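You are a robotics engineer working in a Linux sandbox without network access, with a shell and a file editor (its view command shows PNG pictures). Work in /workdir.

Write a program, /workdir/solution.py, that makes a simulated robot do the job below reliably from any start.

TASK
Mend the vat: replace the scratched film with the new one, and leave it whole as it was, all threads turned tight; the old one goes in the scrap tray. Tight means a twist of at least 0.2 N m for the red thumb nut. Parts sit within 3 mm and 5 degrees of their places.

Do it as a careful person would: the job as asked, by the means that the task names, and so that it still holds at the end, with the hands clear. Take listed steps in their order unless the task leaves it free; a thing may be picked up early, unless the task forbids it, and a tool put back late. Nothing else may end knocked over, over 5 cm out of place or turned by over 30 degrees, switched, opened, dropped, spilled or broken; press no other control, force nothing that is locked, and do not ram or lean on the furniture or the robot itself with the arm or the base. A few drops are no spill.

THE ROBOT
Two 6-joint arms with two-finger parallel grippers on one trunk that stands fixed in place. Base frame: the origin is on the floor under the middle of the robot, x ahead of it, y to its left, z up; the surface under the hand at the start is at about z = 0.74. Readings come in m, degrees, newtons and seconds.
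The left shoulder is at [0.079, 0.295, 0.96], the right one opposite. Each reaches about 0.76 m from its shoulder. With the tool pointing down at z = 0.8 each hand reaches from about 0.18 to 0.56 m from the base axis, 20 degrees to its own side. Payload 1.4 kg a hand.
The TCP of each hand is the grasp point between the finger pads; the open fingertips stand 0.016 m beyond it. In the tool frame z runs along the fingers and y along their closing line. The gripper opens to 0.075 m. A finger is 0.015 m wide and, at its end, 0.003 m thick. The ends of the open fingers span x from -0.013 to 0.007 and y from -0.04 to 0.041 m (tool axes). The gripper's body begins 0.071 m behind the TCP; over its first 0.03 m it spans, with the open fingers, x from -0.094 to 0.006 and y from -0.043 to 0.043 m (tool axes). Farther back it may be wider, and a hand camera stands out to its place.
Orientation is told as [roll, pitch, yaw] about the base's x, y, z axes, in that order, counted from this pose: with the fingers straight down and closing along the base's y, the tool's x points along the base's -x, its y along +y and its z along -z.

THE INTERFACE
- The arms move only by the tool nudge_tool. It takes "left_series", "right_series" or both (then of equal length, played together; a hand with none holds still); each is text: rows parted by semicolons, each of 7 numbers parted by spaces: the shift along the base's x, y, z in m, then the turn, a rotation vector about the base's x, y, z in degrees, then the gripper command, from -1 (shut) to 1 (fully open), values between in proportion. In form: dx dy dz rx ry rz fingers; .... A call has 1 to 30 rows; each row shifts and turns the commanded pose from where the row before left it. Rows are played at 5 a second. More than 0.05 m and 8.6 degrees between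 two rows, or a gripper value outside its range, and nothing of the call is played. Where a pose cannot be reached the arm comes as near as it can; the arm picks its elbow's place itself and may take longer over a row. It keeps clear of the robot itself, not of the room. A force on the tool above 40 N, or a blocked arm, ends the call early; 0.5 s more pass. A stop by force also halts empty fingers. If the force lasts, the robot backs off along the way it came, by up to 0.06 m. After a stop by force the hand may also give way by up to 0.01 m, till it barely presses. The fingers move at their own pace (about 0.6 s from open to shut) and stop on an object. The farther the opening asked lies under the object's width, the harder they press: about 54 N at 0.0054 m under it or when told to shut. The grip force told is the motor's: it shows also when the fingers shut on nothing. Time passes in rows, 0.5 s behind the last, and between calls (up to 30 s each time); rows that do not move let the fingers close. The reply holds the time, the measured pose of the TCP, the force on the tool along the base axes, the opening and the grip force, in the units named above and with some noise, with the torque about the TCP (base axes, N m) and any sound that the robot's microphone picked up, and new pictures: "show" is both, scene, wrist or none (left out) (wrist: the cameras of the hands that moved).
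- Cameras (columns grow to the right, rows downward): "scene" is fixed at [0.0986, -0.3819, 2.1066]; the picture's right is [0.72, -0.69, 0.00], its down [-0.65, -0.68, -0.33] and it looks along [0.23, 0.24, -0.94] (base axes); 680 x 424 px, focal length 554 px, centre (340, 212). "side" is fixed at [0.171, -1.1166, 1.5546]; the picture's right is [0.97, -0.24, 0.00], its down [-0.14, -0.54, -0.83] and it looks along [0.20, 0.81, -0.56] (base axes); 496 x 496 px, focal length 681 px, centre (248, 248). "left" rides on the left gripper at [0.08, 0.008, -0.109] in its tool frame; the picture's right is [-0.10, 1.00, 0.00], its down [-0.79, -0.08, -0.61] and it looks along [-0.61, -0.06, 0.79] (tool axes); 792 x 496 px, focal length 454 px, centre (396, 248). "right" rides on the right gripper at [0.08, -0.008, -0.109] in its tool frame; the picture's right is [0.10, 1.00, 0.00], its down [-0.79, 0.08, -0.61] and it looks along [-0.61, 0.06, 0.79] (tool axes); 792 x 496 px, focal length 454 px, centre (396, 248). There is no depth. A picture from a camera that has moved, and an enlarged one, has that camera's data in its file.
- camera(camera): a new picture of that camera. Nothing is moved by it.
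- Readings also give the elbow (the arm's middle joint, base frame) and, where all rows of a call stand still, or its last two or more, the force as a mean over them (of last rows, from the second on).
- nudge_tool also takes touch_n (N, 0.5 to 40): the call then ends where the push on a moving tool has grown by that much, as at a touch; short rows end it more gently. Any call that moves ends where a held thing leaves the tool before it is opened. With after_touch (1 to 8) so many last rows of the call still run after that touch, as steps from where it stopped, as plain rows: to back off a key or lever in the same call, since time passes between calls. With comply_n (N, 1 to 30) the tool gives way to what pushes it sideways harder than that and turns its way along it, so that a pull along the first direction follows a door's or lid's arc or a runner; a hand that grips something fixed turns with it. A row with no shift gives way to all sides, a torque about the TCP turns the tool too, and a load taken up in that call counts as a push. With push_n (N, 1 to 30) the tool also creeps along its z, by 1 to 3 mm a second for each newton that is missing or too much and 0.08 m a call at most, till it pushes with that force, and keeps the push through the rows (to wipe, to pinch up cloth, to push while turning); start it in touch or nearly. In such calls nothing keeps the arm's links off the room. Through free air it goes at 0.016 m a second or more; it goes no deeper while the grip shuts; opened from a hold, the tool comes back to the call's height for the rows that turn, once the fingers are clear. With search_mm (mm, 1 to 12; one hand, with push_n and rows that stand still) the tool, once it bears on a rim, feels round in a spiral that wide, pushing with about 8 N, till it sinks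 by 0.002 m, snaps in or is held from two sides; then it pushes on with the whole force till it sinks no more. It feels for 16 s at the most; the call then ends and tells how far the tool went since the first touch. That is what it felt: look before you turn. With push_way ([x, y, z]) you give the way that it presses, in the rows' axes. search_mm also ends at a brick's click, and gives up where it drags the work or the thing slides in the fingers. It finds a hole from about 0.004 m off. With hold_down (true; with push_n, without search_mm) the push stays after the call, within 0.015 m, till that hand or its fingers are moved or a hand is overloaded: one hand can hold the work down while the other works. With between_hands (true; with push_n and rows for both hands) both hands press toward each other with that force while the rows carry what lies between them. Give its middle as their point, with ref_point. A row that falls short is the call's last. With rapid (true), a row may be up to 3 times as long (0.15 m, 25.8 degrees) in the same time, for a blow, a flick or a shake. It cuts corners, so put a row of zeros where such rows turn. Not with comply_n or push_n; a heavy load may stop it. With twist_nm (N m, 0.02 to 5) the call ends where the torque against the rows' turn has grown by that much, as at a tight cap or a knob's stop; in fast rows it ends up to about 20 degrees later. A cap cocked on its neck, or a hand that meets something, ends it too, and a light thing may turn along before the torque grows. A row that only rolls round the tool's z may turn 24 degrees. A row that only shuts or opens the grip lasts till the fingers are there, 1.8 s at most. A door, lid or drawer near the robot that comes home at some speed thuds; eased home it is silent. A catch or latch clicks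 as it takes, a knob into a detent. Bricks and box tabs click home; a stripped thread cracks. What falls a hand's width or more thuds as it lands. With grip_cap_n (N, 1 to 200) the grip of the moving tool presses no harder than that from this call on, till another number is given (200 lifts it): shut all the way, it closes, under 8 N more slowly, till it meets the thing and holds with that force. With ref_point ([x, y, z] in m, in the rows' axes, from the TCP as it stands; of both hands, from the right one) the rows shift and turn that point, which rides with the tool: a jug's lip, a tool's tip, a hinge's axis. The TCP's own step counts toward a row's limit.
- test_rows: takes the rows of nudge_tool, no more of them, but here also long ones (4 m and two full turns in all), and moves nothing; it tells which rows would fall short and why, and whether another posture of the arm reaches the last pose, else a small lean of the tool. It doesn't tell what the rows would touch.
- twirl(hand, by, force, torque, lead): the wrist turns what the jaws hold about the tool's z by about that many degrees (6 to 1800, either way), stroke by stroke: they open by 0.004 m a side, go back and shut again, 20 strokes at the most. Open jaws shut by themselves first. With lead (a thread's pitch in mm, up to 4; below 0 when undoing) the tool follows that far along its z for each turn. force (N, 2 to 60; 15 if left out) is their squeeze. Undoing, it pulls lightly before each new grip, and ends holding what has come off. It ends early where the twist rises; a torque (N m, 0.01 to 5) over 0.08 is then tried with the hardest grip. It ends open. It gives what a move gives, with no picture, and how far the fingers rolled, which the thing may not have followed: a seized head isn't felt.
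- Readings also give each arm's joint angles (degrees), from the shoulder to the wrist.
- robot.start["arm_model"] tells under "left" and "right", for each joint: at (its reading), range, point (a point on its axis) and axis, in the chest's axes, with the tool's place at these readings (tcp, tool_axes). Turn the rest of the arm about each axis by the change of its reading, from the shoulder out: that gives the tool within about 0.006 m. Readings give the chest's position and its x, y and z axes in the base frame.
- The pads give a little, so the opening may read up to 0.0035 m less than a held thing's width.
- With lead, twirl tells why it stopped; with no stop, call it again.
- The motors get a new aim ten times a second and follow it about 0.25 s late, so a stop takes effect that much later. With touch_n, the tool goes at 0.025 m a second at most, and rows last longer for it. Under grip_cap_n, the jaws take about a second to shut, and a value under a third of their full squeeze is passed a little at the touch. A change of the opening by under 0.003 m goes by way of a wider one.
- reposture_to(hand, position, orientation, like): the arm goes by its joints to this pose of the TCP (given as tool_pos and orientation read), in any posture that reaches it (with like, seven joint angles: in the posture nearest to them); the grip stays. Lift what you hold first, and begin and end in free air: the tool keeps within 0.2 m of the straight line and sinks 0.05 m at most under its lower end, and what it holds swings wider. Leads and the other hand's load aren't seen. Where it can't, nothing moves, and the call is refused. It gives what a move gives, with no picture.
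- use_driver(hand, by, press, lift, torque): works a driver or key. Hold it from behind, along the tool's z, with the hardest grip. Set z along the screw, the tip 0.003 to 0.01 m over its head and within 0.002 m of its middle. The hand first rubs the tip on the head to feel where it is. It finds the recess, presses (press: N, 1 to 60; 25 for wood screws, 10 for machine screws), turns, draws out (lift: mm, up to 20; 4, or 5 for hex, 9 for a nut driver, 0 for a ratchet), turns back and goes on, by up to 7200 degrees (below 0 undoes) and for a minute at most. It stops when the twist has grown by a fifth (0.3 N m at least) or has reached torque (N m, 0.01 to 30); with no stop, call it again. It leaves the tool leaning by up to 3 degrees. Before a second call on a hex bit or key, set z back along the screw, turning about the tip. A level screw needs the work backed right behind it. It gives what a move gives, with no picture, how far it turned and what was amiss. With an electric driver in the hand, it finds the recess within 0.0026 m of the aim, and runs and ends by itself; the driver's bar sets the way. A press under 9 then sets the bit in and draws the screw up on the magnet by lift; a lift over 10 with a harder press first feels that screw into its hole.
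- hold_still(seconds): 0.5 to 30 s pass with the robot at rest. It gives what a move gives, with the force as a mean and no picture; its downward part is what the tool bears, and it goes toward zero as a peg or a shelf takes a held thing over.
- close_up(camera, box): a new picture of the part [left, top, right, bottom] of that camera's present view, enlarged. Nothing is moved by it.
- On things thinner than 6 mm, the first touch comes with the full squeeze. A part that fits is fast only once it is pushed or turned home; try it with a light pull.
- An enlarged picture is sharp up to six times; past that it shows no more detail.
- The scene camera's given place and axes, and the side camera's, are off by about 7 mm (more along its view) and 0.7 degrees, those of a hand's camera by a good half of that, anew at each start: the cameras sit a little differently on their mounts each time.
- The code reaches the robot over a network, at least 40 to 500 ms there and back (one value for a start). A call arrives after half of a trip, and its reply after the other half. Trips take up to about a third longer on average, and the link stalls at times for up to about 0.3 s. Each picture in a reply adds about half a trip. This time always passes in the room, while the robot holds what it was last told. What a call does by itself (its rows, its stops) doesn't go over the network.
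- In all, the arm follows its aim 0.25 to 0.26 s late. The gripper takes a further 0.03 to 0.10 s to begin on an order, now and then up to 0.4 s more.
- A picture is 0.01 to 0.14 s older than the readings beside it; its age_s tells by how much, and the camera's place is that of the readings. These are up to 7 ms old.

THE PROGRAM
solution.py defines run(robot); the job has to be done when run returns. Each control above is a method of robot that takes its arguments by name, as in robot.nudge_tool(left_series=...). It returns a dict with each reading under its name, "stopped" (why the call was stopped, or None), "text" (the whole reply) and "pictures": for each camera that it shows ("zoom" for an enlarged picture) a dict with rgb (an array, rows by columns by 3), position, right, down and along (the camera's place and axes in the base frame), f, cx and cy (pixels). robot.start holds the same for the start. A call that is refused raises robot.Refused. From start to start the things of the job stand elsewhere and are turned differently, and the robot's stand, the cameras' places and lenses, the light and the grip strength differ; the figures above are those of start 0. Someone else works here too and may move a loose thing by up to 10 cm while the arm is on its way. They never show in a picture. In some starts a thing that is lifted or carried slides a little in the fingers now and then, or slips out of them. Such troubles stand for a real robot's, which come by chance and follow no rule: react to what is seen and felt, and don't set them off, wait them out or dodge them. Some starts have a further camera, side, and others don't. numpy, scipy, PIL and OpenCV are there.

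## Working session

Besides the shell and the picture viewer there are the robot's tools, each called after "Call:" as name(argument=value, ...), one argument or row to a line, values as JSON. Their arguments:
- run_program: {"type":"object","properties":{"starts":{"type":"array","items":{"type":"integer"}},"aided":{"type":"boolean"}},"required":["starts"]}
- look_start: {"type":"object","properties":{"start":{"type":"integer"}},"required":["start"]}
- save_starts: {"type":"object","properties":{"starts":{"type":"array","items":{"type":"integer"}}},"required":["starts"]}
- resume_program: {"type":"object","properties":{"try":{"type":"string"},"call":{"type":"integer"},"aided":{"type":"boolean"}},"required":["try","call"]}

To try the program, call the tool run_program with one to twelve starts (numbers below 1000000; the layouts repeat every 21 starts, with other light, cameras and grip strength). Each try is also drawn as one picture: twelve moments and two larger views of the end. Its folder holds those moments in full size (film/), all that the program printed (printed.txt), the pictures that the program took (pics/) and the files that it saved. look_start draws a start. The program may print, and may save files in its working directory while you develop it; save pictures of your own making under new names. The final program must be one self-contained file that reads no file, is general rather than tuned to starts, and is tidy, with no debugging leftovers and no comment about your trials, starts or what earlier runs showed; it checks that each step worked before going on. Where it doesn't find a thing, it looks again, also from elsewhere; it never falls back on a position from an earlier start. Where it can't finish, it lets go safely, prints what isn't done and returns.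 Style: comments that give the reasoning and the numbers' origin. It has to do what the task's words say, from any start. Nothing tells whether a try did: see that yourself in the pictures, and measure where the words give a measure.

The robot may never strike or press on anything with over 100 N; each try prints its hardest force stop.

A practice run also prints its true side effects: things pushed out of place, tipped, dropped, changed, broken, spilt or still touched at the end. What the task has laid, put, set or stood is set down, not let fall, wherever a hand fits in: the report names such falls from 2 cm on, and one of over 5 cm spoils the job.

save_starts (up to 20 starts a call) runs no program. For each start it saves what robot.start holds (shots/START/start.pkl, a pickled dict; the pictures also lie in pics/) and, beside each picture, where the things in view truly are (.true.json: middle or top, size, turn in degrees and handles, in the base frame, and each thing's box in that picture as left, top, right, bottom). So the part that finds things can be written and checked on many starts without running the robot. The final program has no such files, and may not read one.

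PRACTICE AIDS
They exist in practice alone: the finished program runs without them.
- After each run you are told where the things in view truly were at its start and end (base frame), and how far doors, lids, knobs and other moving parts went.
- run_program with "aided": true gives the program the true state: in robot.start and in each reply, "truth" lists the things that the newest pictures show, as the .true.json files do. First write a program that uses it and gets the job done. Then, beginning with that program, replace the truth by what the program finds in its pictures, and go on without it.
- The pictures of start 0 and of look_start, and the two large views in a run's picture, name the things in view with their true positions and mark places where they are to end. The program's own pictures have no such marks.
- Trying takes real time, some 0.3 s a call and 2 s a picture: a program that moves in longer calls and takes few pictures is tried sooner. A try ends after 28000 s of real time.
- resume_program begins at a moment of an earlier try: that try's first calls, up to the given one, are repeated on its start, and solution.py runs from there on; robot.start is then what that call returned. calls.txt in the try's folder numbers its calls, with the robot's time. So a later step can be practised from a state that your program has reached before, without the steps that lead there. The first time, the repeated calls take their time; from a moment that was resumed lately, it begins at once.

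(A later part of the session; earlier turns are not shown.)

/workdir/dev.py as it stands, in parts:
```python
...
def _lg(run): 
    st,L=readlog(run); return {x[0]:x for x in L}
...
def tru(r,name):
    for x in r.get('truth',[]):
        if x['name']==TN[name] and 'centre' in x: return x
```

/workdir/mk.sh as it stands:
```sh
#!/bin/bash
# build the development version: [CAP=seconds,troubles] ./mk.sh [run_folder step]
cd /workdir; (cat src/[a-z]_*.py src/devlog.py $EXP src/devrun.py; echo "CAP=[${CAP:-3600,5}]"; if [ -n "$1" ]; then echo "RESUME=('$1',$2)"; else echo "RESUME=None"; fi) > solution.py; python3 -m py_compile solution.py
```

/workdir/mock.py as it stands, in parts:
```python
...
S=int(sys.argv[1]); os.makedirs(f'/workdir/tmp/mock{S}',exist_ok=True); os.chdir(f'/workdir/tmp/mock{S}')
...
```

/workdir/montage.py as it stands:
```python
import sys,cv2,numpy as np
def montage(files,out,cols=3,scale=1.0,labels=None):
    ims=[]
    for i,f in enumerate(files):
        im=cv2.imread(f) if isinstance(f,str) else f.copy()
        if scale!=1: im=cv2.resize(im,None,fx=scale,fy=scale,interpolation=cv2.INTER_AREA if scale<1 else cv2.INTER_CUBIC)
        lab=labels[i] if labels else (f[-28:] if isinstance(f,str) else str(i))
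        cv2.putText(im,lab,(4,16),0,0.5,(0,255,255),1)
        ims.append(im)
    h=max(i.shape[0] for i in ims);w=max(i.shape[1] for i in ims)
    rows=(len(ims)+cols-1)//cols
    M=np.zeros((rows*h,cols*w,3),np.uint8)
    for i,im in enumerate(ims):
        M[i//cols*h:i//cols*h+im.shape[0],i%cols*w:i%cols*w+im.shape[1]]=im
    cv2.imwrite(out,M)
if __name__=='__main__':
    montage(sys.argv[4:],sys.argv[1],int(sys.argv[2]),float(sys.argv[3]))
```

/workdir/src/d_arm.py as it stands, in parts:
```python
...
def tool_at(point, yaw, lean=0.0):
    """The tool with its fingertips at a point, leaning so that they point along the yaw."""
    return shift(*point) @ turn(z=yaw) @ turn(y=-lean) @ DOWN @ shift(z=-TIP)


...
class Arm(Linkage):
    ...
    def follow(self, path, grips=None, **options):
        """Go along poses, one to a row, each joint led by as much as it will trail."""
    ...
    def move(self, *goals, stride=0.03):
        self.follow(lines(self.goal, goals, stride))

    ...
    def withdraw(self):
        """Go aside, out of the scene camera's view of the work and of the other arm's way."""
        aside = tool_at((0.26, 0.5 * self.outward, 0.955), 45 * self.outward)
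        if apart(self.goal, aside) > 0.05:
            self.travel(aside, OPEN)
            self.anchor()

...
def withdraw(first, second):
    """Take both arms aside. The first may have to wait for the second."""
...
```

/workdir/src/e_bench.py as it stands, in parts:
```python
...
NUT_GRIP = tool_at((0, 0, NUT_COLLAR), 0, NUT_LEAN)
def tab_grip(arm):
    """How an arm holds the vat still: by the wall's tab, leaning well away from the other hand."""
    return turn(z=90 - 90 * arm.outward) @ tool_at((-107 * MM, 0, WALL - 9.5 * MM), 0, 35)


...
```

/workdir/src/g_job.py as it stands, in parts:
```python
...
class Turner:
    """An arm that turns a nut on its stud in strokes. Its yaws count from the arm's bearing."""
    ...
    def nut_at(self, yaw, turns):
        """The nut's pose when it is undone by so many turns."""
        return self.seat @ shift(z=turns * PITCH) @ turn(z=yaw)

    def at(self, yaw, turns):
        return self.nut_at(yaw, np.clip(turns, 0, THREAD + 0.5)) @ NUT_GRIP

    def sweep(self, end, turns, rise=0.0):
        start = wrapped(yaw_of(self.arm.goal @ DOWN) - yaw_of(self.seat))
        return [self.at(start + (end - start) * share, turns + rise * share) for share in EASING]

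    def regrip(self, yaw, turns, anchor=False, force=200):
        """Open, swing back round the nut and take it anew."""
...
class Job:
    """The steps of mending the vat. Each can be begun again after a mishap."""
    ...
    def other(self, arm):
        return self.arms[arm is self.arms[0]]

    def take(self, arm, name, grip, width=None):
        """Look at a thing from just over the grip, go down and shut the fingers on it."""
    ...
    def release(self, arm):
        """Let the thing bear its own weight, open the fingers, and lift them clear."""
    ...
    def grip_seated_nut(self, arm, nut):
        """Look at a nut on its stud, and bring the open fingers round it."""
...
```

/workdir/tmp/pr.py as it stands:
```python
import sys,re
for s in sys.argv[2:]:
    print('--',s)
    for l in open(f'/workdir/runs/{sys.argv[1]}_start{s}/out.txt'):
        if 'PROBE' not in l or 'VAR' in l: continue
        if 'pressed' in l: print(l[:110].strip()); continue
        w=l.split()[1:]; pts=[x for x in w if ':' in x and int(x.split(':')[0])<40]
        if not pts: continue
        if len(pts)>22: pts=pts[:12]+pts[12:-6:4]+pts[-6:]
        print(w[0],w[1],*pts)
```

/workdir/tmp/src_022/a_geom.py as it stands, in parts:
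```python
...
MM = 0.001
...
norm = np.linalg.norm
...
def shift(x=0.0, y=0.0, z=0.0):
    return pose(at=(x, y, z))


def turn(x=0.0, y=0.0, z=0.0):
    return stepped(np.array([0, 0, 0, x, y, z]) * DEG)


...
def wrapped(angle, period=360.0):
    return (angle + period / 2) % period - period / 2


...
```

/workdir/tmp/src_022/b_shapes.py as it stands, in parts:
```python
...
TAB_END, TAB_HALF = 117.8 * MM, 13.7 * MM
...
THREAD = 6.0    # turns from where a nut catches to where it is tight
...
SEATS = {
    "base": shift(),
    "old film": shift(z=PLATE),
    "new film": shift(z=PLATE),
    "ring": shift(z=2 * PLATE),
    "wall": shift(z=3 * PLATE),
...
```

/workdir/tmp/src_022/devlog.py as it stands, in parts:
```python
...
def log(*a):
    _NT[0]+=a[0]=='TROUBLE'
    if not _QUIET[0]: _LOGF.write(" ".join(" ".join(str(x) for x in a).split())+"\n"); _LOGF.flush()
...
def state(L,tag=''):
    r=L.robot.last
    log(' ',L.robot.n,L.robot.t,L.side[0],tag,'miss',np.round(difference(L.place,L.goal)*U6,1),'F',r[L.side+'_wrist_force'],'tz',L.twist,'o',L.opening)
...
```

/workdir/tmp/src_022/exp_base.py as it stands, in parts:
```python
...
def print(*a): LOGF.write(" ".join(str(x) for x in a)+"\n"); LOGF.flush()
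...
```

```bash
cd /workdir; sed -i "s/if 'pressed' in l:/if 'twirl' in l: print(l[:600].strip()); continue\n        if 'push' in l or 'pressed' in l:/" tmp/pr.py; python3 tmp/pr.py 025 9 12 14 19 11 8 15 | cut -c1-620 | head -60
```

```text
-- 9
r -0.1 37:8 31:7 26:14 19:13 13:11 7:3 1:7 -4:8 -10:12 -15:17 -20:27 -26:38 -28:51 -27:83
r -0.8 -27:72
r 0.3 -26:-31
r -0.1 37:5 31:-2 25:-1 19:3 13:0 7:-1 1:4 -5:5 -10:13 -16:17 -21:26 -25:31 -28:48 -28:45 -28:29 -28:36 -28:64
r -0.8 -28:61
-- 12
r -0.1 37:5 31:5 25:7 20:9 14:14 8:20 3:19 -1:17 -1:34 -2:58
r -0.8 -1:79
r -0.1 36:-3 29:1 24:4 18:11 13:18 8:16 3:34 -1:28 -1:57
r -0.8 -1:45 -2:51 -1:77
r 0.15 -161:-2 39:1
r -0.1 36:-3 30:1 24:2 18:0 12:3 6:5 0:-4 -6:2 -12:-1 -18:1 -24:2 -29:7 -36:4
r -0.8 -45:1 -55:2 -66:-1 -76:-2 -86:-4 -96:4 -106:4 -115:5 -126:-4 -136:-1 -146:2 -156:0 -166:-2 -206:4 -245:6 -255:0 -265:1 -275:0 -285:-1 -288:3
r 0.15 -161:0 38:-2
r -0.1 39:4 32:5 26:-1 20:-1 14:3 8:6 2:3 -4:2 -10:7 -16:2 -22:1 -28:7 -34:8 -36:4
r -0.8 -46:6 -56:5 -66:3 -76:-2 -86:5 -96:3 -106:4 -116:1 -126:4 -136:2 -146:2 -156:7 -162:3 -202:0 -241:5 -251:6 -261:0 -271:-2 -281:1 -288:6
r -3 -359:25 -721:57
-- 14
r -0.1 36:7 30:1 24:3 18:6 12:1 7:12 1:21 -3:16 -9:42 -14:44 -14:48
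r -0.8 -15:44 -15:52 -15:28 -15:72
r 0.3 7:-14
r -0.1 37:5 30:5 24:0 18:0 13:6 8:1 3:15 -2:21 -8:33 -14:39 -14:68
r -0.8 -14:62
-- 19
r -0.1 36:6 30:7 24:3 18:4 12:7 6:2 1:6 -5:2 -12:2 -17:3 -23:5 -29:5 -34:5 -35:-1
r -0.8 -45:0 -55:12 -65:2 -75:7 -84:7 -95:10 -104:9 -114:7 -124:11 -134:9 -144:9 -154:11 -164:9 -174:10 -184:7 -194:6 -204:7 -206:48 -207:31 -206:75
r 0.3 -13:-2
r -0.1 37:-2 31:-4 25:-5 19:2 13:4 7:-4 1:-3 -4:7 -11:-4 -17:1 -23:-3 -29:-3 -35:2
r -0.8 -45:5 -55:1 -65:8 -75:2 -85:1 -95:6 -105:5 -115:-3 -125:6 -135:7 -145:13 -155:0 -165:3 -205:8 -230:7 -240:5 -249:4 -259:4 -263:53 -262:59
l -0.1 37:8 31:6 25:8 19:5 13:7 8:4 2:9 -4:9 -10:4 -16:3 -22:8 -28:7 -33:7 -35:5
l -0.8 -35:56
r 0.3 -63:-5
r -0.1 36:5 30:3 24:1 19:4 13:0 7:1 2:3 -4:6 -10:4 -16:9 -22:3 -28:6 -34:9 -36:-1
r -0.8 -46:5 -56:6 -63:12 -72:11 -82:11 -92:4 -102:5 -112:3 -121:11 -131:12 -141:14 -151:10 -161:10 -171:8 -181:7 -191:15 -195:43 -195:40 -195:76
-- 11
r -0.1 36:3 31:5 25:6 18:7 12:6 6:7 1:6 -5:5 -11:3 -17:5 -23:3 -29:9 -35:6
r -0.8 -44:9 -54:0 -64:6 -74:4 -84:5 -94:2 -104:6 -113:4 -123:1 -133:0 -143:6 -153:8 -163:1 -173:6 -183:10 -193:1 -202:3 -209:38 -209:82
r 0.3 -26:5
r -0.1 37:6 31:2 24:0 19:5 12:3 6:-6 1:1 -6:2 -12:4 -18:0 -24:3 -27:-1 -33:-4 -35:7
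r -0.8 -46:7 -56:5 -65:1 -75:3 -86:7 -95:5 -105:9 -115:7 -125:6 -135:3 -145:3 -155:3 -165:5 -205:11 -243:13 -253:9 -263:11 -271:43 -272:40 -272:64
-- 8
377 648.9 l PROBE pressed miss [-0.6 -1.3 0.4 -1.7 0.7 -0.2] F [-5.5, 5.0, 25.0] tz 0.06 o 0.0114
r -0.1 36:6 31:6 24:1 18:4 13:3 6:5 1:6 -5:4 -12:4 -17:8 -23:8 -30:4 -35:2
r -0.8 -45:3 -55:5 -64:9 -74:7 -85:9 -95:5 -105:5 -114:12 -124:7 -134:7 -144:8 -154:7 -164:10 -174:1 -184:3 -194:8 -204:10 -205:41 -205:34 -205:86
r 0.3 -14:5
r -0.1 37:8 31:3 25:1 19:3 13:2 7:4 1:2 -4:4 -11:-1 -16:5 -22:0 -28:4 -34:-1 -36:2
r -0.8 -46:3 -56:-2 -66:3 -76:4 -86:3 -96:5 -106:2 -116:7 -126:6 -136:8 -146:4 -156:6 -166:5 -206:3 -237:9 -248:12 -257:8 -267:6 -273:54 -273:42 -273:88
-- 15
PROBE twirl -140.0 40.0 t: 1501.2 left_tool_pos: [0.4188, 0.2112, 0.7966] left_orientation: [-4.7, -33.1, -96.1] left_wrist_force: [-0.2, -0.5, -0.4] left_mean force: [-0.05, -0.27, -0.05] left_ft_torque: [-0.02, -0.01, 0.05] left_opening: 0.0279 left_finger_force: 54.7 left_joint angles: [5.6, 36.6, 0.0, 100.7, 48.8, 57.1, -93.7] left_elbow: [0.236, 0.2831, 1.172] right_tool_pos: [0.3828, -0.0059, 0.8251] right_orientation: [-0.7, 1.6, -56.9] right_wrist_force: [0.6, 0.6, 0.5] right_mean force: [0.37, 0.31, 0.12] righ
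PROBE twirl 40.0 -85.0 t: 1563.5 left_tool_pos: [0.419, 0.2114, 0.7969] left_orientation: [-4.7, -33.0, -96.2] left_wrist_force: [0.0, 0.2, 1.3] left_mean force: [-0.01, -0.3, 0.13] left_ft_torque: [-0.01, -0.02, 0.01] left_opening: 0.0279 left_finger_force: 54.5 left_joint angles: [5.6, 36.5, 0.0, 100.6, 48.9, 57.2, -93.8] left_elbow: [0.236, 0.2831, 1.172] right_tool_pos: [0.3828, -0.0045, 0.822] right_orientation: [-1.2, 1.9, -62.9] right_wrist_force: [0.1, 0.4, 0.7] right_mean force: [0.4, 0.24, -0.23] right_ft_to
PROBE twirl 162.0 -40.0 t: 1646.4 left_tool_pos: [0.4192, 0.1971, 0.8194] left_orientation: [1.7, 2.4, -6.2] left_wrist_force: [0.8, -0.3, 0.0] left_mean force: [1.09, -0.09, 0.06] left_ft_torque: [-0.01, 0.03, 0.01] left_opening: 0.0597 left_finger_force: 0.1 left_joint angles: [15.5, 41.9, 0.0, 85.0, 55.8, 91.3, 9.3] left_elbow: [0.2491, 0.2482, 1.1569] right_tool_pos: [0.3856, -0.0154, 0.8019] right_orientation: [0.5, -36.0, 83.5] right_wrist_force: [-0.4, 0.6, 0.7] right_mean force: [-0.32, -0.16, 0.57] right_ft_to
PROBE twirl -40.0 -38.0 t: 1660.1 left_tool_pos: [0.4193, 0.1976, 0.8201] left_orientation: [1.2, 3.0, -14.7] left_wrist_force: [-0.5, 0.2, -0.2] left_mean force: [-0.74, 0.09, -0.18] left_ft_torque: [-0.03, -0.02, -0.04] left_opening: 0.0399 left_finger_force: 0.0 left_joint angles: [16.3, 42.2, 0.0, 84.3, 56.4, 91.1, 1.5] left_elbow: [0.2489, 0.2451, 1.1562] right_tool_pos: [0.3856, -0.0153, 0.8019] right_orientation: [0.5, -36.0, 83.5] right_wrist_force: [-0.1, 0.7, 0.8] right_mean force: [-0.21, -0.22, 0.29] right_
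```

```bash
cd /workdir && grep -h "PROBE" runs/022_start72/out.txt runs/022_start48/out.txt runs/022_start63/out.txt | cut -c1-600 | head; grep '!!.*twirl' runs/025_start15/out.txt | cut -c1-500;  grep -h "PROBE [lr] 0.15" runs/025_start15/out.txt | cut -c1-500; sed -n '/def _probe/,/^Job/p' runs/022_start72/solution.py | head -30
```

```text
PROBE left before ('32', [0.769, 0.798])
PROBE left gripped ('32', [0.769, 0.798]) 0.03
PROBE left 1 -0.01@32 -0.09@33 -0.04@34 -0.04@35 -0.05@36 -0.03@37 -0.07@38 0.01@39 [0.769, 0.798]
PROBE left 3 -0.03@42 -0.06@45 -0.08@48 -0.12@51 -0.03@54 -0.04@57 -0.01@60 0.00@63 0.02@66 -0.04@69 -0.04@72 0.00@75 [0.769, 0.798]
PROBE left -3 0.03@73 0.05@70 0.04@67 0.10@64 0.01@61 0.02@58 0.02@55 0.08@52 0.10@49 0.06@46 0.04@43 0.03@40 [0.769, 0.798]
PROBE left -1.5 0.05@39 0.13@37 0.03@36 0.09@34 0.08@33 0.23@32 0.46@32 0.68@32 [0.77, 0.798]
PROBE left 1 0.50@32 0.33@32 0.26@32 0.16@32 -0.02@32 0.01@33 -0.07@34 -0.02@35 -0.01@36 -0.02@37 [0.769, 0.798]
PROBE left -1.5 0.09@37 0.05@35 0.11@34 0.06@32 0.31@32 0.55@32 [0.769, 0.798]
PROBE right before ('-173', [0.769, 0.798])
PROBE right gripped ('-173', [0.769, 0.798]) 0.0
!! 675 twirl ['fingers rolled:182.0', 'strokes:5']
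!! 676 twirl ['fingers rolled:128.0', 'strokes:3']
!! 701 twirl ['stopped:the twist at the wrist rose to the torque asked for', 'fingers rolled:216.0', 'strokes:4']
!! 702 twirl ['stopped:the twist at the wrist rose to the torque asked for', 'fingers rolled:5.0', 'strokes:2']
PROBE r 0.15 | 229:15 221:12 213:14 205:9 197:14 189:14 181:17 174:13 166:2 158:15 150:19 142:11 134:22 126:22 121:46 121:43 121:67 [0.769, 0.798]
PROBE l 0.15 | 338:63 [0.77, 0.798]
def _probe(job,arm):
    holder,nut=job.other(arm),arm.side+' nut'
    job.hold_vat(holder); t=job.grip_seated_nut(arm,nut)
    log('PROBE',arm.side,'before',_nutyaw(job,arm))
    arm.set_grip(0,grip_cap_n=200)
    log('PROBE',arm.side,'gripped',_nutyaw(job,arm),arm.twist)
    yaw=0
    def go(step,n,stop):
        nonlocal yaw; o=[]
        for _ in range(n):
            yaw+=step; arm.follow([t.at(yaw,0)]); o.append('%.2f@%s'%(arm.twist,_nutyaw(job,arm)[0]))
            if arm.twist>stop: break
        log('PROBE',arm.side,step,*o,_nutyaw(job,arm)[1])
    go(1,8,9); go(3,12,9); go(-3,12,.5); go(-1.5,25,.5); go(1,10,9); go(-1.5,12,.5)
    job.release(arm); job.release(holder)
_steps=Job.steps
def _more(self):
    s=_steps(self); l,r=self.arms
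    return s[:18]+[('probe left',_probe,self,l),('probe right',_probe,self,r)]+s[18:]
Job.steps=_more
```

```bash
cd /workdir && cat > tmp/a.py <<'E'
exec(open('/workdir/dev.py').read())
for run in sys.argv[1:]:
    d='/workdir/runs/'+run; L=_lg(d); lines=open(d+'/out.txt').read().split('\n')
    n0=[int(l.split('call')[1].split()[0]) for l in lines if l.startswith('== STEP') and 'start the right nut' in l][0]
    tot=0; prev=None; last=None; print(run)
    for n in range(n0,max(L)+1):
        r=L[n][3]; b=tru(r,'wall')
        if not b: continue
        a=np.radians(b['yaw']); p=np.array(b['centre'][:2])+.102*np.array([np.cos(a),np.sin(a)])
        N=[x for x in r['truth'] if 'nut' in x['name'] and norm(np.array(x['centre'][:2])-p)<.004 and x['centre'][2]<.8165]
        if not N: continue
        y=N[0]['yaw']-b['yaw']
        if prev is not None: tot+=wrapped(y-prev) if tot<-1900 else (y-prev+300)%360-300
        prev=y
        f=lambda x:None if not x else (round(x['centre'][2]*1000),[round(v*1000) for v in x['foot_top_z']],x['tilt'])
        s=(f(N[0]),f(b),f(tru(r,'ring')),f(tru(r,'new film')),f(tru(r,'base')))
        if s!=last and tot<-1900: print(n,int(tot+2160),*s)
        last=s
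E
python3 tmp/a.py 025_start8 025_start9 024_start16 | head -60
```

```text
025_start8
562 163 (806, [798, 813], 0) (784, [770, 798], 0) (765, [760, 770], 0) (755, [750, 760], 0) (774, [740, 807], 0)
569 36 (805, [798, 813], 0) (784, [770, 798], 0) (765, [760, 770], 0) (755, [750, 760], 0) (774, [740, 807], 0)
582 -35 (805, [798, 813], 0) (784, [770, 799], 0) (765, [760, 770], 0) (755, [750, 760], 0) (774, [740, 807], 0)
592 -114 (805, [798, 813], 0) (785, [770, 800], 0) (765, [760, 770], 0) (755, [750, 760], 0) (774, [740, 807], 0)
593 -124 (805, [798, 813], 0) (785, [769, 800], 1) (765, [760, 770], 0) (755, [750, 760], 0) (774, [740, 807], 0)
596 -154 (805, [797, 812], 0) (785, [769, 800], 1) (765, [760, 770], 0) (755, [750, 760], 0) (774, [740, 807], 0)
598 -174 (805, [797, 812], 0) (785, [769, 801], 1) (765, [760, 770], 0) (755, [750, 760], 0) (774, [740, 807], 0)
600 -194 (805, [798, 813], 0) (785, [769, 801], 1) (765, [760, 770], 0) (755, [750, 760], 0) (774, [740, 808], 0)
601 -204 (805, [797, 812], 0) (785, [769, 801], 1) (765, [760, 770], 0) (755, [750, 760], 0) (774, [740, 807], 0)
602 -205 (805, [797, 813], 0) (785, [769, 802], 1) (765, [760, 770], 0) (755, [750, 760], 0) (774, [740, 808], 0)
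603 -205 (805, [798, 813], 0) (785, [769, 802], 1) (765, [760, 771], 0) (755, [750, 760], 0) (774, [740, 808], 0)
604 -205 (806, [798, 814], 0) (786, [770, 802], 1) (766, [760, 771], 0) (756, [750, 761], 0) (774, [740, 809], 0)
605 -374 (806, [798, 813], 0) (786, [769, 802], 1) (765, [760, 771], 0) (755, [750, 761], 0) (774, [740, 808], 0)
606 -374 (805, [798, 813], 0) (786, [769, 802], 1) (765, [760, 770], 0) (755, [750, 760], 0) (774, [740, 807], 0)
609 -252 (806, [798, 813], 0) (785, [769, 802], 1) (765, [760, 770], 0) (755, [750, 760], 0) (774, [740, 807], 0)
610 -305 (806, [798, 813], 0) (785, [769, 801], 1) (765, [760, 770], 0) (755, [750, 760], 0) (774, [740, 807], 0)
613 -323 (805, [798, 813], 0) (785, [769, 801], 1) (765, [760, 770], 0) (755, [750, 760], 0) (774, [740, 807], 0)
622 -370 (805, [798, 813], 0) (785, [770, 801], 1) (765, [760, 770], 0) (755, [750, 760], 0) (774, [740, 807], 0)
627 -388 (805, [798, 813], 0) (785, [769, 801], 1) (765, [760, 770], 0) (755, [750, 760], 0) (774, [740, 807], 0)
628 -394 (805, [798, 813], 0) (785, [770, 801], 1) (765, [760, 770], 0) (755, [750, 760], 0) (774, [740, 808], 0)
629 -396 (805, [798, 813], 0) (785, [769, 801], 1) (765, [760, 770], 0) (755, [750, 760], 0) (774, [740, 807], 0)
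633 -436 (805, [798, 813], 0) (785, [769, 801], 1) (765, [760, 770], 0) (755, [750, 760], 0) (774, [740, 808], 0)
636 -466 (805, [798, 813], 0) (785, [769, 801], 1) (765, [760, 770], 0) (755, [750, 760], 0) (774, [740, 807], 0)
640 -506 (805, [797, 813], 0) (785, [769, 801], 1) (765, [760, 770], 0) (755, [750, 760], 0) (774, [740, 807], 0)
641 -516 (805, [797, 812], 0) (785, [769, 801], 1) (765, [760, 770], 0) (755, [750, 760], 0) (774, [740, 807], 0)
642 -526 (805, [798, 813], 0) (785, [769, 801], 1) (765, [760, 770], 0) (755, [750, 760], 0) (774, [740, 807], 0)
643 -536 (805, [797, 812], 0) (785, [769, 801], 1) (765, [760, 770], 0) (755, [750, 760], 0) (774, [740, 807], 0)
644 -546 (805, [798, 813], 0) (785, [770, 801], 1) (765, [760, 770], 0) (755, [750, 760], 0) (774, [740, 808], 0)
645 -556 (805, [798, 813], 0) (785, [769, 802], 1) (765, [760, 770], 0) (755, [750, 760], 0) (774, [740, 808], 0)
646 -566 (805, [797, 812], 0) (785, [769, 802], 1) (765, [760, 770], 0) (755, [750, 760], 0) (774, [740, 807], 0)
648 -570 (805, [797, 812], 0) (786, [769, 802], 1) (765, [760, 770], 0) (755, [750, 760], 0) (774, [740, 807], 0)
654 -608 (805, [797, 812], 0) (786, [769, 803], 1) (765, [760, 770], 0) (755, [750, 760], 0) (774, [740, 807], 0)
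656 -627 (805, [797, 812], 0) (786, [769, 803], 1) (765, [760, 770], 0) (755, [750, 760], 0) (774, [740, 808], 0)
657 -633 (805, [797, 812], 0) (786, [769, 803], 2) (765, [760, 770], 0) (755, [750, 760], 0) (774, [740, 807], 0)
658 -633 (805, [797, 812], 0) (786, [769, 803], 2) (765, [760, 770], 0) (755, [750, 760], 0) (774, [740, 808], 0)
659 -633 (805, [797, 812], 0) (786, [769, 804], 2) (765, [760, 770], 0) (755, [750, 760], 0) (774, [740, 808], 0)
660 -633 (805, [797, 812], 0) (786, [769, 803], 2) (765, [760, 770], 0) (755, [750, 760], 0) (774, [740, 807], 0)
662 -633 (805, [797, 813], 1) (786, [769, 804], 2) (765, [760, 770], 0) (755, [750, 760], 0) (774, [740, 807], 0)
025_start9
519 161 (806, [798, 813], 0) (784, [770, 798], 0) (765, [760, 770], 0) (745, [740, 750], 0) (774, [740, 807], 0)
532 1 (806, [798, 813], 0) (784, [770, 798], 0) (765, [760, 770], 0) (745, [740, 750], 0) (774, [740, 808], 0)
533 -4 (806, [798, 813], 0) (784, [770, 798], 0) (765, [760, 770], 0) (745, [740, 750], 0) (774, [740, 807], 0)
534 -10 (805, [798, 813], 0) (784, [770, 798], 0) (765, [760, 770], 0) (745, [740, 750], 0) (774, [740, 807], 0)
535 -16 (806, [798, 813], 0) (784, [770, 798], 0) (765, [760, 770], 0) (745, [740, 750], 0) (774, [740, 808], 0)
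538 -28 (807, [799, 814], 0) (785, [770, 799], 0) (766, [760, 771], 0) (745, [740, 750], 0) (774, [740, 809], 0)
539 -28 (807, [799, 815], 1) (785, [770, 800], 0) (766, [760, 772], 0) (745, [740, 750], 0) (775, [740, 809], 0)
540 -28 (805, [798, 813], 0) (784, [770, 798], 0) (765, [760, 770], 0) (745, [740, 750], 0) (774, [740, 807], 0)
543 -28 (806, [798, 813], 0) (784, [770, 798], 0) (765, [760, 770], 0) (745, [740, 750], 0) (774, [740, 808], 0)
545 -26 (805, [798, 813], 0) (784, [770, 798], 0) (765, [760, 770], 0) (745, [740, 750], 0) (774, [740, 807], 0)
548 107 (806, [798, 813], 0) (784, [770, 798], 0) (765, [760, 770], 0) (745, [740, 750], 0) (774, [740, 808], 0)
549 55 (806, [798, 813], 0) (784, [770, 798], 0) (765, [760, 770], 0) (745, [740, 750], 0) (774, [740, 807], 0)
556 13 (805, [798, 813], 0) (784, [770, 798], 0) (765, [760, 770], 0) (745, [740, 750], 0) (774, [740, 807], 0)
024_start16
558 164 (806, [798, 813], 0) (784, [770, 798], 0) (765, [760, 770], 0) (755, [750, 760], 0) (774, [740, 807], 0)
564 42 (805, [798, 813], 0) (784, [770, 798], 0) (765, [760, 770], 0) (755, [750, 760], 0) (774, [740, 807], 0)
620 12 (805, [798, 813], 0) (784, [770, 798], 0) (765, [760, 770], 0) (755, [750, 760], 0) (774, [740, 808], 0)
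622 12 (805, [798, 813], 0) (784, [770, 798], 0) (765, [760, 770], 0) (755, [750, 760], 0) (774, [740, 807], 0)
649 12 (805, [798, 813], 0) (784, [770, 798], 0) (765, [760, 770], 0) (755, [750, 760], 0) (774, [740, 808], 0)
650 12 (805, [798, 813], 0) (784, [770, 798], 0) (765, [760, 770], 0) (755, [750, 760], 0) (774, [740, 807], 0)
```

```bash
cd /workdir
sed -n '/STEP 10/,$p' runs/025_start70/out.txt | grep -v settle | cut -c1-150 | head -40; echo; sed -n '/STEP 10/,$p' runs/025_start47/out.txt | grep -v settle | cut -c1-150 | head -24; echo; grep -B9 -A3 "in the way" runs/025_start15/out.txt | cut -c1-160
```

```text
== STEP 10 put on the new film call 334 t 654.0 real 1820
see 342 new film 0.69 318 [-1.06 0.85 -0.03 0. -0. -0.18]
347 678.0 l took new film miss [-0.3 -0.1 -0.1 -0. -0.1 0. ] F [-0.6, 0.6, 0.3] tz 0.0 o 0.0114
348 682.0 l moved new film miss [-0.4 -0.5 -0.8 0. 0.1 0. ] F [0.0, 0.0, -1.7] tz 0.05 o 0.0114
349 687.5 l moved new film miss [ 0.7 -0.2 -0.5 -0. 0.2 0.1] F [-0.6, -1.4, -2.9] tz 0.0 o 0.0114
load 351 new film 0.56 0.61 232 [-0.98 -0.03 1.18 -0.41 0.23 -0.28]
see 351 base 0.55 184 [-1.47 -3.17 0.01 -0. -0. 0.17]
362 703.6 l moved new film miss [ 0.5 -0.3 8.8 -0.3 -0.2 -0.1] F [-0.7, 0.3, 2.1] tz -0.01 o 0.0114
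363 704.9 l moved new film miss [-0.2 -0.4 8.6 -0.3 -0.2 -0. ] F [-1.4, 0.5, 1.5] tz -0.01 o 0.0114
holes 49 [[ 0.87 0.31 58.27] [ 0.87 0.64 57.38]]
364 707.1 l moved new film miss [ 0.6 0.2 -1.2 0.1 0.2 -0. ] F [0.1, -0.6, -1.9] tz 0.01 o 0.0114
load 366 new film 0.57 0.57 255 [-0.12 0.05 0.18 -0.2 -0.38 -0.13]
see 366 base 0.56 177 [ 0.01 0.66 0.01 -0. -0. 0.11]
375 721.0 l moved new film miss [ 0.5 -1.2 8.6 -0.3 -0.6 -0.1] F [0.0, -0.2, 2.1] tz -0.03 o 0.0114
376 722.4 l moved new film miss [ 1.1 -0.9 8.4 -0.1 -0.5 0.1] F [-1.0, -1.5, 2.7] tz -0.02 o 0.0114
holes 49 [[ 1.89 2.11 57.83] [ 1.89 2.24 57.84]]
377 724.5 l moved new film miss [-1. -1.5 0.8 -0.2 0.1 -0.2] F [-1.3, 1.7, -1.6] tz 0.0 o 0.0114
load 379 new film 0.58 0.58 251 [ 0.26 0.04 0.27 0.28 -0.64 -0.04]
see 379 base 0.56 175 [-0.31 -0.04 0.01 -0. -0. 0.1 ]
382 732.6 l moved new film miss [ 1.2 -1.3 8.7 -0.5 -0.6 0. ] F [-0.2, -0.9, 3.7] tz -0.03 o 0.0114
383 734.0 l moved new film miss [ 1.6 -0.9 8.6 -0.4 -0.6 0.1] F [-0.5, 0.7, 2.0] tz 0.01 o 0.0114
holes 49 [[ 3.73 3.68 58.67] [ 3.74 3.3 57.82]]
384 736.1 l moved new film miss [-0.1 -0.6 -0.2 0.1 -0.2 -0.1] F [-1.9, 2.8, -1.9] tz 0.0 o 0.0114
load 386 new film 0.58 0.58 248 [-0.23 -0.01 0.12 -0.18 -0.3 0.02]
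see 386 base 0.54 170 [ 0.1 -0.23 -0. -0. -0. -0.1 ]
389 744.4 l moved new film miss [ 0.2 -1.6 9.2 -0.3 -0.3 -0.2] F [-1.1, 1.0, 1.6] tz -0.03 o 0.0114
390 745.7 l moved new film miss [ 2.6 -2.5 8.6 -0.3 -0.5 -0. ] F [-1.1, -0.2, 2.6] tz -0.01 o 0.0114
holes 49 [[ 1.82 3.45 58.5 ] [ 1.83 4.09 57.64]]
391 747.9 l moved new film miss [ 1.3 -0.1 -0.5 -0.1 -0.4 0.1] F [1.0, -0.7, -2.0] tz 0.0 o 0.0114
load 393 new film 0.58 0.58 256 [ 0.14 0. 0.02 0.13 -0.4 0.01]
see 393 base 0.54 167 [ 0.39 0.44 0. -0. -0. 0.07]
398 757.9 l moved new film miss [-0.4 -0.5 8.5 -0.1 -0.3 0.1] F [-3.1, 2.7, 2.3] tz -0.06 o 0.0114
399 759.2 l moved new film miss [ 0.4 -0.1 8.9 -0.1 -0.3 0.1] F [-1.9, 0.4, 1.8] tz -0.01 o 0.0114
holes 49 [[ 0.42 2.56 58.31] [ 0.42 2.02 58.1 ]]
400 761.4 l moved new film miss [ 0.8 -0.1 0.1 0.1 -0.1 0.1] F [-0.1, 0.0, -1.0] tz 0.02 o 0.0114
load 402 new film 0.59 0.59 257 [ 0.11 0.01 0.16 -0.1 -0.52 0.04]
see 402 base 0.54 170 [-0. -0.23 0.01 -0. -0. 0.02]
404 768.5 l moved new film miss [ 2. -0.4 8.2 -0.2 -0.7 0.1] F [-1.0, 0.4, 2.2] tz -0.02 o 0.0114
405 769.9 l moved new film miss [ 1.8 -1.4 8.7 -0.3 -0.6 0. ] F [1.3, -2.3, 3.3] tz 0.02 o 0.0114
holes 49 [[ 1.1 2.65 58.63] [ 1.11 2.13 58.1 ]]

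== STEP 10 put on the new film call 343 t 670.1 real 1772
!! 347 test_rows ["left hand would fall short:row 4 (row 4: the arm would meet the robot's body; short by 0.055 m and 21.0 degrees; another posture of
see 352 new film 0.59 315 [-2.36 1.86 0.24 -0. 0. 0.2 ]
361 696.7 l took new film miss [-0.6 -1. 0. -0.1 0.2 -0. ] F [-0.4, 0.1, -0.4] tz 0.0 o 0.0114
362 701.9 l moved new film miss [-0. -0.9 1. 0.1 -0.1 -0.1] F [-0.9, -0.3, -1.1] tz 0.01 o 0.0114
363 707.1 l moved new film miss [ 0.1 1. -1.8 0. 0.1 -0.2] F [5.2, -1.9, -1.6] tz -0.01 o 0.0114
load 365 new film 0.65 0.66 178 [ 0.2 0.22 0.64 0.81 0.11 -0.11]
loose 0.21 0.41 [ 0.91 6.56 5.57 -0.01 -0.42 1.83]
see 365 base 0.21 208 [ 4.52 -3.34 0.05 -0. 0.01 -1.49]
TROUBLE put on the new film the base is not where it should be
367 712.7 l moved new film miss [-0.7 1.8 -5.9 0.2 0.5 -0.2] F [0.4, 0.5, -1.9] tz 0.0 o 0.0114
368 718.3 l moved new film miss [-1.1 -0.3 -0. 0.2 0.3 -0. ] F [-1.4, -0.2, -1.3] tz 0.01 o 0.0114
369 722.7 l moved new film miss [-1.5 -0.1 2.9 0. 0.3 -0.2] F [-0.8, -0.4, 1.4] tz -0.04 o 0.0114
see 374 new film 0.64 313 [-2.39 -0.23 0.32 -0. 0.03 -0.19]
rough 383 base [(np.float64(0.82), np.int64(380), array([450., 58., 740.]), 0)]
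inspect 393 base 0.78 320.5 [450.22 57.9 740.11] -90 0
dz 5
confirm 397 base 0.74 631 [450.35 58.69 740. ] -89.8 0.5
dz 3
confirm 398 ring 0.91 478 [631.18 134. 740. ] -74.9 0.3
dz 2
confirm 399 wall 0.78 489 [496.96 331.91 740. ] -75.1 0.1
dz 0
confirm 400 left nut 0.66 188 [329.77 151.99 740. ] -29.0 0.1

holes 0 [[-0.84 1. 0.31] [-0.84 1.08 0.77]]
446 958.6 l moved wall miss [-0.1 0.1 1.7 0. -0. -0. ] F [-1.2, 0.5, -1.4] tz -0.08 o 0.0096
holes -2 [[-0.98 0.91 -0.28] [-0.98 1.01 -0.16]]
see 451 base 0.6 559 [ 0.85 0.96 -0.09 -0.01 0.01 -0.02]
part 451 wall 0.82 269 [ 0.12 0.09 -0.29 0.09 -0.08 0. ]
== STEP 13 start the left nut call 451 t 965.4 real 2256
see 457 left nut 0.74 189 [-12.64 -17.74 -0.03 0. 0. 0. ]
see 460 left nut 0.75 193 [-0.25 -0.83 -0.02 0. 0. -0. ]
settle 9 [-5.31 1.24 0.21 0.23 1.12 0.05] trim [ 0.22 1.5 0. -1.5 0.77 0.6 ]
TROUBLE start the left nut something is in the way of the left hand
dz -15
confirm 476 base 0.62 1016 [395.52 100.52 740. ] -99.2 0.3
dz -1
```

```bash
cd /workdir && cp src/devexp.py tmp/devexp_025.py && cat > src/devexp.py <<'E'
def _nutyaw(job,arm):
    r=job.eyes.robot.last; p=job.bench.seat(arm.side+' nut')[:3,3]
    n=sorted([x for x in r.get('truth',[]) if 'nut' in x['name']],key=lambda x:norm(np.array(x['centre'])-p))
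    w=[x for x in r.get('truth',[]) if x['name']=='vat wall']; b=[x for x in r.get('truth',[]) if x['name']=='vat bottom frame']
    return (wrapped(n[0]['yaw']-b[0]['yaw']) if n and b else None), (w[0]['foot_top_z'] if w else '?'), (n[0]['foot_top_z'] if n else '?')
_Z={}; _RES=[0]
Turner.at=lambda self,yaw,turns: self.nut_at(yaw, np.clip(turns, -20, THREAD + 0.5)) @ NUT_GRIP
def _hold(job,arm,name):
    job.other(arm).withdraw()
    if name=='wall': return job.take(arm,"wall",tab_grip(arm),2*TAB_HALF)
    job.take(arm,name,turn(z=90-90*arm.outward)@tool_at((-109*MM,0,3.5*MM),0,35),2*TAB_HALF)
def _work(job,arm,ops,hold='wall',lift=0):
    """ops: list of (target undone turns or ('by',d), step degrees or 0 for fast)"""
    holder,nut=job.other(arm),arm.side+' nut'; U=job.bench.undone
    _hold(job,holder,hold); t=job.grip_seated_nut(arm,nut)
    if lift: holder.move(shift(z=lift*MM)@holder.goal,stride=3*MM); state(holder,'PROBE pressed')
    def sync():
        y=_nutyaw(job,arm)[0]
        if y is not None:
            z=_Z.setdefault(nut,y-360*U[nut]); U[nut]+=wrapped(y-z-360*U[nut])/360
    sync(); yaw=None
    for target,step in ops:
        if isinstance(target,tuple): target=U[nut]+target[1]
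        o=[]; hard=0; sign=np.sign(target-U[nut]); n=0
        while sign*(target-U[nut])>1.5/360 and hard<1 and n<150:
            n+=1; end=t.high if sign>0 else t.low
            if yaw is None or abs(end-yaw)<3:
                yaw=t.low if sign>0 else t.high; t.regrip(yaw,U[nut],anchor=True); sync(); o.append('|')
            d=sign*min(abs(end-yaw),abs(target-U[nut])*360,step or 170)
            if step: arm.follow([t.at(yaw+d,U[nut])])
            elif not arm.follow(t.sweep(yaw+d,U[nut],d/360),rapid=True,**({'twist_nm':.22} if sign<0 else {})): hard=1
            yaw+=d; U[nut]+=d/360; sync(); o.append('%d:%d'%(round(U[nut]*360),round(arm.twist*100)))
            if hard>=1: yaw=None
            hard+=(arm.twist>.55)+.34*(arm.twist>.4)
        log('PROBE',arm.side[0],round(target,2),*o,*_nutyaw(job,arm)[1:])
    job.release(arm)
    if lift: holder.move(shift(z=-lift*MM)@holder.goal,stride=3*MM)
    job.release(holder)
_steps=Job.steps
def _more(self):
    s=_steps(self); l,r=self.arms
    w=[x for x in self.eyes.robot.start.get('truth',[]) if x['name']=='vat wall']
    x0=w[0]['centre'][0] if w else float(_os.environ.get('X0',.418))
    T=(-.8,10); F=(.15,0); N=(-.2,7); X=[F,N,(-11.5,0),(('by',.17),0),(('by',-.3),6),(('by',.05),3)]
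    W=lambda *v:[('work',_work,self,*x) for x in v]; S=lambda *i:[s[k] for k in i]
    def seat(name,z,yaw=0): return [('seat',lambda: SEATS.update({name:shift(z=z*MM)@turn(z=yaw)}))]
    V={.418:s[:10]+S(14)+W((r,X,'base')),
       .409:s[:11]+S(14)+W((r,X,'new film')),
       .399:s[:12]+S(14)+W((r,X,'ring')),
       .391:s[:13]+S(14)+W((r,[F,N,(-3,0),(('by',.17),0),(('by',-.3),6),(('by',.05),3)],'base')),
       .400:s[:4]+W((l,[(5,0)]),(r,[(.5,0)]),(r,[F,N,T,(.5,0)],'wall',7),(r,[F,N,T],'wall',-25))}
    k=min(V,key=lambda a:abs(a-x0)); log('PROBE VAR',k)
    return V[k]
Job.steps=_more
E
for p in "9 .418" "14 .409" "19 .391" "12 .400"; do echo $p; done | xargs -P2 -L1 sh -c 'X0=$1 EXP=src/devexp.py timeout 250 python3 mock.py $0 2>&1 | tail -4 | cut -c1-200'; grep -h "PROBE\|TROUBLE" tmp/mock9/out.txt tmp/mock19/out.txt | cut -c1-150 | head -20; EXP=src/devexp.py CAP=4000,4 ./mk.sh
```

```text
The vat is mended.
9 t 813 cpu 45 tests 65 ['base'] {'left nut': None, 'right nut': np.float64(0.04998959360590208)} home [-0. -0. -0.] tray 1
The vat is mended.
14 t 859 cpu 48 tests 71 ['base', 'new film'] {'left nut': None, 'right nut': np.float64(0.0502265043089664)} home [0. 0. 0.] tray 2
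The vat is mended.
12 t 448 cpu 36 tests 49 ['base', 'old film', 'ring', 'wall'] {'left nut': np.float64(4.9986884506291425), 'right nut': np.float64(0.00011966146049557678)} home [ 33. -41.  39.] tray 305
The vat is mended.
19 t 981 cpu 60 tests 76 ['base', 'new film', 'ring', 'wall'] {'left nut': None, 'right nut': np.float64(0.05049151700249234)} home [12. -9.  5.] tray 1
PROBE VAR 0.418
PROBE r 0.15 | 1790:0 1760:0 | 1590:0 1560:0 | 1390:0 1360:0 | 1190:0 1160:0 | 990:0 960:0 | 790:0 760:0 | 590:0 560:0 | 390:0 360:0 | 190:0 160:0 | 5
PROBE r -0.2 47:0 40:0 33:0 26:0 19:0 12:0 5:0 -2:60 ? ?
PROBE r -11.5 -40:60 ? ?
PROBE r 0.06 | 21:0 ? ?
PROBE r -0.24 15:0 9:0 3:0 -3:0 -9:0 -15:0 -21:0 -27:0 -33:0 -39:0 | -45:60 ? ?
PROBE r -0.07 -42:0 -39:0 | -36:0 -33:0 -30:0 -27:0 ? ?
PROBE VAR 0.391
PROBE r 0.15 | 1790:0 1760:0 | 1590:0 1560:0 | 1390:0 1360:0 | 1190:0 1160:0 | 990:0 960:0 | 790:0 760:0 | 590:0 560:0 | 390:0 360:0 | 190:0 160:0 | 5
PROBE r -0.2 47:0 40:0 33:0 26:0 19:0 12:0 5:0 -2:60 ? ?
PROBE r -3 -40:60 ? ?
PROBE r 0.06 | 21:0 ? ?
PROBE r -0.24 15:0 9:0 3:0 -3:0 -9:0 -15:0 -21:0 -27:0 -33:0 -39:0 | -45:60 ? ?
PROBE r -0.07 -42:0 -39:0 | -36:0 -33:0 -30:0 -27:0 ? ?
```

Call:
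run_program(
  starts=[9,14,15,19,12],
  aided=true,
)

```text
start 9: the program ran to its end; ended at 824 s after 468 calls; force stops 0; side effects: none; picture: runs/026_start9/film.png
truly, at the start (base frame, m): vat bottom frame middle [0.418, 0.117, 0.774], turned -110.0 degrees; new film middle [0.337, 0.336, 0.745], turned -79.0 degrees; sealing ring middle [0.418, 0.117, 0.765], turned -110.0 degrees; vat wall middle [0.418, 0.117, 0.784], turned -110.0 degrees; red thumb nut middle [0.454, 0.212, 0.805], turned -110.0 degrees; red thumb nut middle [0.382, 0.021, 0.805], turned -110.0 degrees; scratched film middle [0.418, 0.117, 0.755], turned -110.0 degrees; scrap tray top [0.391, -0.204, 0.744], turned -107.0 degrees; scrap tray middle [0.391, -0.204, 0.752], turned -107.0 degrees; vat leaflet middle [0.676, 0.118, 0.873], turned -90.0 degrees
truly, at the end (base frame, m): vat bottom frame middle [0.419, 0.116, 0.774], turned -116.0 degrees; new film middle [0.337, 0.336, 0.745], turned -79.0 degrees; sealing ring middle [0.535, -0.31, 0.745], turned -110.0 degrees; vat wall middle [0.483, 0.36, 0.754], turned -81.0 degrees; red thumb nut middle [0.305, 0.164, 0.747], turned 167.0 degrees; red thumb nut middle [0.374, 0.024, 0.805], turned -70.0 degrees; scratched film middle [0.392, -0.204, 0.749], turned -108.0 degrees; scrap tray top [0.391, -0.204, 0.744], turned -107.0 degrees; vat leaflet middle [0.676, 0.118, 0.873], turned -90.0 degrees; scrap tray middle [0.391, -0.204, 0.752], turned -107.0 degrees; timbered storey middle [0.44, 0.63, 0.763], turned -98.0 degrees; square keep middle [0.53, 0.63, 0.777], turned -84.0 degrees; keep roof middle [0.35, 0.63, 0.765], turned -86.0 degrees
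The vat is mended.

start 14: the program ran to its end; ended at 1154 s after 680 calls; force stops 0; side effects: none; picture: runs/026_start14/film.png
truly, at the start (base frame, m): vat bottom frame middle [0.409, 0.141, 0.774], turned -92.0 degrees; new film middle [0.281, 0.365, 0.745], turned -75.0 degrees; sealing ring middle [0.409, 0.141, 0.765], turned -92.0 degrees; vat wall middle [0.409, 0.141, 0.784], turned -92.0 degrees; red thumb nut middle [0.412, 0.243, 0.805], turned -92.0 degrees; red thumb nut middle [0.406, 0.039, 0.805], turned -92.0 degrees; scratched film middle [0.409, 0.141, 0.755], turned -92.0 degrees; scrap tray top [0.372, -0.195, 0.744], turned -69.0 degrees; scrap tray middle [0.372, -0.195, 0.752], turned -69.0 degrees; vat leaflet middle [0.659, 0.166, 0.873], turned -80.0 degrees
truly, at the end (base frame, m): vat bottom frame middle [0.405, 0.126, 0.774], turned -97.0 degrees; new film middle [0.404, 0.126, 0.755], turned -97.0 degrees; sealing ring middle [0.521, -0.089, 0.745], turned -77.0 degrees; vat wall middle [0.435, 0.495, 0.754], turned -77.0 degrees; red thumb nut middle [0.435, 0.317, 0.747], turned -140.0 degrees; red thumb nut middle [0.393, 0.025, 0.805], turned -75.0 degrees; scratched film middle [0.378, -0.194, 0.749], turned -69.0 degrees; scrap tray top [0.372, -0.195, 0.744], turned -69.0 degrees; vat leaflet middle [0.659, 0.166, 0.873], turned -80.0 degrees; scrap tray middle [0.372, -0.195, 0.752], turned -69.0 degrees; timbered storey middle [0.39, 0.68, 0.763], turned -98.0 degrees; square keep middle [0.48, 0.68, 0.777], turned -84.0 degrees
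Could not work this time: stopped in row 3 (right hand): the held thing left the tool; the commanded pose is now the measured one.
Could not work this time: the nut is not between the fingers.
The vat is mended.

start 15: the program ran to its end; ended at 1189 s after 553 calls; force stops 0; side effects: none; picture: runs/026_start15/film.png
truly, at the start (base frame, m): vat bottom frame middle [0.399, 0.091, 0.774], turned -101.0 degrees; new film middle [0.251, 0.304, 0.745], turned -98.0 degrees; sealing ring middle [0.399, 0.091, 0.765], turned -101.0 degrees; vat wall middle [0.399, 0.091, 0.784], turned -101.0 degrees; red thumb nut middle [0.418, 0.191, 0.805], turned -101.0 degrees; red thumb nut middle [0.38, -0.009, 0.805], turned -101.0 degrees; scratched film middle [0.399, 0.091, 0.755], turned -101.0 degrees; scrap tray top [0.399, -0.24, 0.744], turned -98.0 degrees; scrap tray middle [0.399, -0.24, 0.752], turned -98.0 degrees; vat leaflet middle [0.655, -0.002, 0.873], turned -95.0 degrees
truly, at the end (base frame, m): vat bottom frame middle [0.396, 0.092, 0.774], turned -101.0 degrees; new film middle [0.396, 0.091, 0.755], turned -102.0 degrees; sealing ring middle [0.396, 0.091, 0.765], turned -102.0 degrees; vat wall middle [0.473, 0.381, 0.754], turned -100.0 degrees; red thumb nut middle [0.38, 0.246, 0.747], turned 142.0 degrees; red thumb nut middle [0.377, -0.008, 0.805], turned -73.0 degrees; scratched film middle [0.4, -0.242, 0.749], turned -98.0 degrees; scrap tray top [0.399, -0.24, 0.744], turned -98.0 degrees; scrap tray middle [0.399, -0.24, 0.752], turned -98.0 degrees; vat leaflet middle [0.655, -0.002, 0.873], turned -95.0 degrees
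The vat is mended.

start 19: the program ran to its end; ended at 1242 s after 680 calls; force stops 0; side effects: vat wall is still touched; picture: runs/026_start19/film.png
truly, at the start (base frame, m): vat bottom frame middle [0.392, 0.133, 0.774], turned -115.0 degrees; new film middle [0.312, 0.347, 0.745], turned -84.0 degrees; sealing ring middle [0.392, 0.133, 0.765], turned -115.0 degrees; vat wall middle [0.392, 0.133, 0.784], turned -115.0 degrees; red thumb nut middle [0.434, 0.225, 0.805], turned -115.0 degrees; red thumb nut middle [0.349, 0.04, 0.805], turned -115.0 degrees; scratched film middle [0.392, 0.133, 0.755], turned -115.0 degrees; scrap tray top [0.36, -0.186, 0.744], turned -86.0 degrees; scrap tray middle [0.36, -0.186, 0.752], turned -86.0 degrees; vat leaflet middle [0.667, 0.181, 0.873], turned -95.0 degrees
truly, at the end (base frame, m): vat bottom frame middle [0.438, 0.121, 0.774], turned -103.0 degrees; new film middle [0.439, 0.122, 0.755], turned -103.0 degrees; sealing ring middle [0.437, 0.121, 0.765], turned -103.0 degrees; vat wall middle [0.438, 0.121, 0.786], turned -104.0 degrees; red thumb nut middle [0.313, 0.152, 0.747], turned 177.0 degrees; red thumb nut middle [0.414, 0.022, 0.811], turned 90.0 degrees; scratched film middle [0.36, -0.186, 0.749], turned -87.0 degrees; scrap tray top [0.36, -0.186, 0.744], turned -86.0 degrees; vat leaflet middle [0.667, 0.181, 0.873], turned -95.0 degrees; scrap tray middle [0.36, -0.186, 0.752], turned -86.0 degrees; square keep middle [0.48, 0.68, 0.777], turned -84.0 degrees
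Could not take off the wall this time: stopped in row 12 (left hand): the held thing left the tool; the commanded pose is now the measured one.
Could not put on the new film this time: the new film is not where it should be.
Could not put on the new film this time: the new film does not go onto the studs.
Could not work this time: something is in the way of the left hand.
CRASH

start 12: the program ran to its end; ended at 542 s after 302 calls; force stops 0; side effects: none; picture: runs/026_start12/film.png
truly, at the start (base frame, m): vat bottom frame middle [0.4, 0.135, 0.774], turned -129.0 degrees; new film middle [0.358, 0.355, 0.745], turned -94.0 degrees; sealing ring middle [0.4, 0.135, 0.765], turned -129.0 degrees; vat wall middle [0.4, 0.135, 0.784], turned -129.0 degrees; red thumb nut middle [0.464, 0.215, 0.805], turned -129.0 degrees; red thumb nut middle [0.336, 0.056, 0.805], turned -129.0 degrees; scratched film middle [0.4, 0.135, 0.755], turned -129.0 degrees; scrap tray top [0.366, -0.203, 0.744], turned -63.0 degrees; scrap tray middle [0.366, -0.203, 0.752], turned -63.0 degrees; vat leaflet middle [0.725, 0.153, 0.873], turned -93.0 degrees
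truly, at the end (base frame, m): vat bottom frame middle [0.443, 0.089, 0.774], turned -90.0 degrees; new film middle [0.358, 0.355, 0.745], turned -94.0 degrees; sealing ring middle [0.444, 0.089, 0.765], turned -90.0 degrees; vat wall middle [0.444, 0.089, 0.784], turned -90.0 degrees; red thumb nut middle [0.443, 0.191, 0.81], turned -89.0 degrees; red thumb nut middle [0.444, -0.013, 0.805], turned -90.0 degrees; scratched film middle [0.443, 0.089, 0.755], turned -90.0 degrees; scrap tray top [0.366, -0.203, 0.744], turned -63.0 degrees; scrap tray middle [0.366, -0.203, 0.752], turned -63.0 degrees; vat leaflet middle [0.725, 0.153, 0.873], turned -93.0 degrees
The vat is mended.
```

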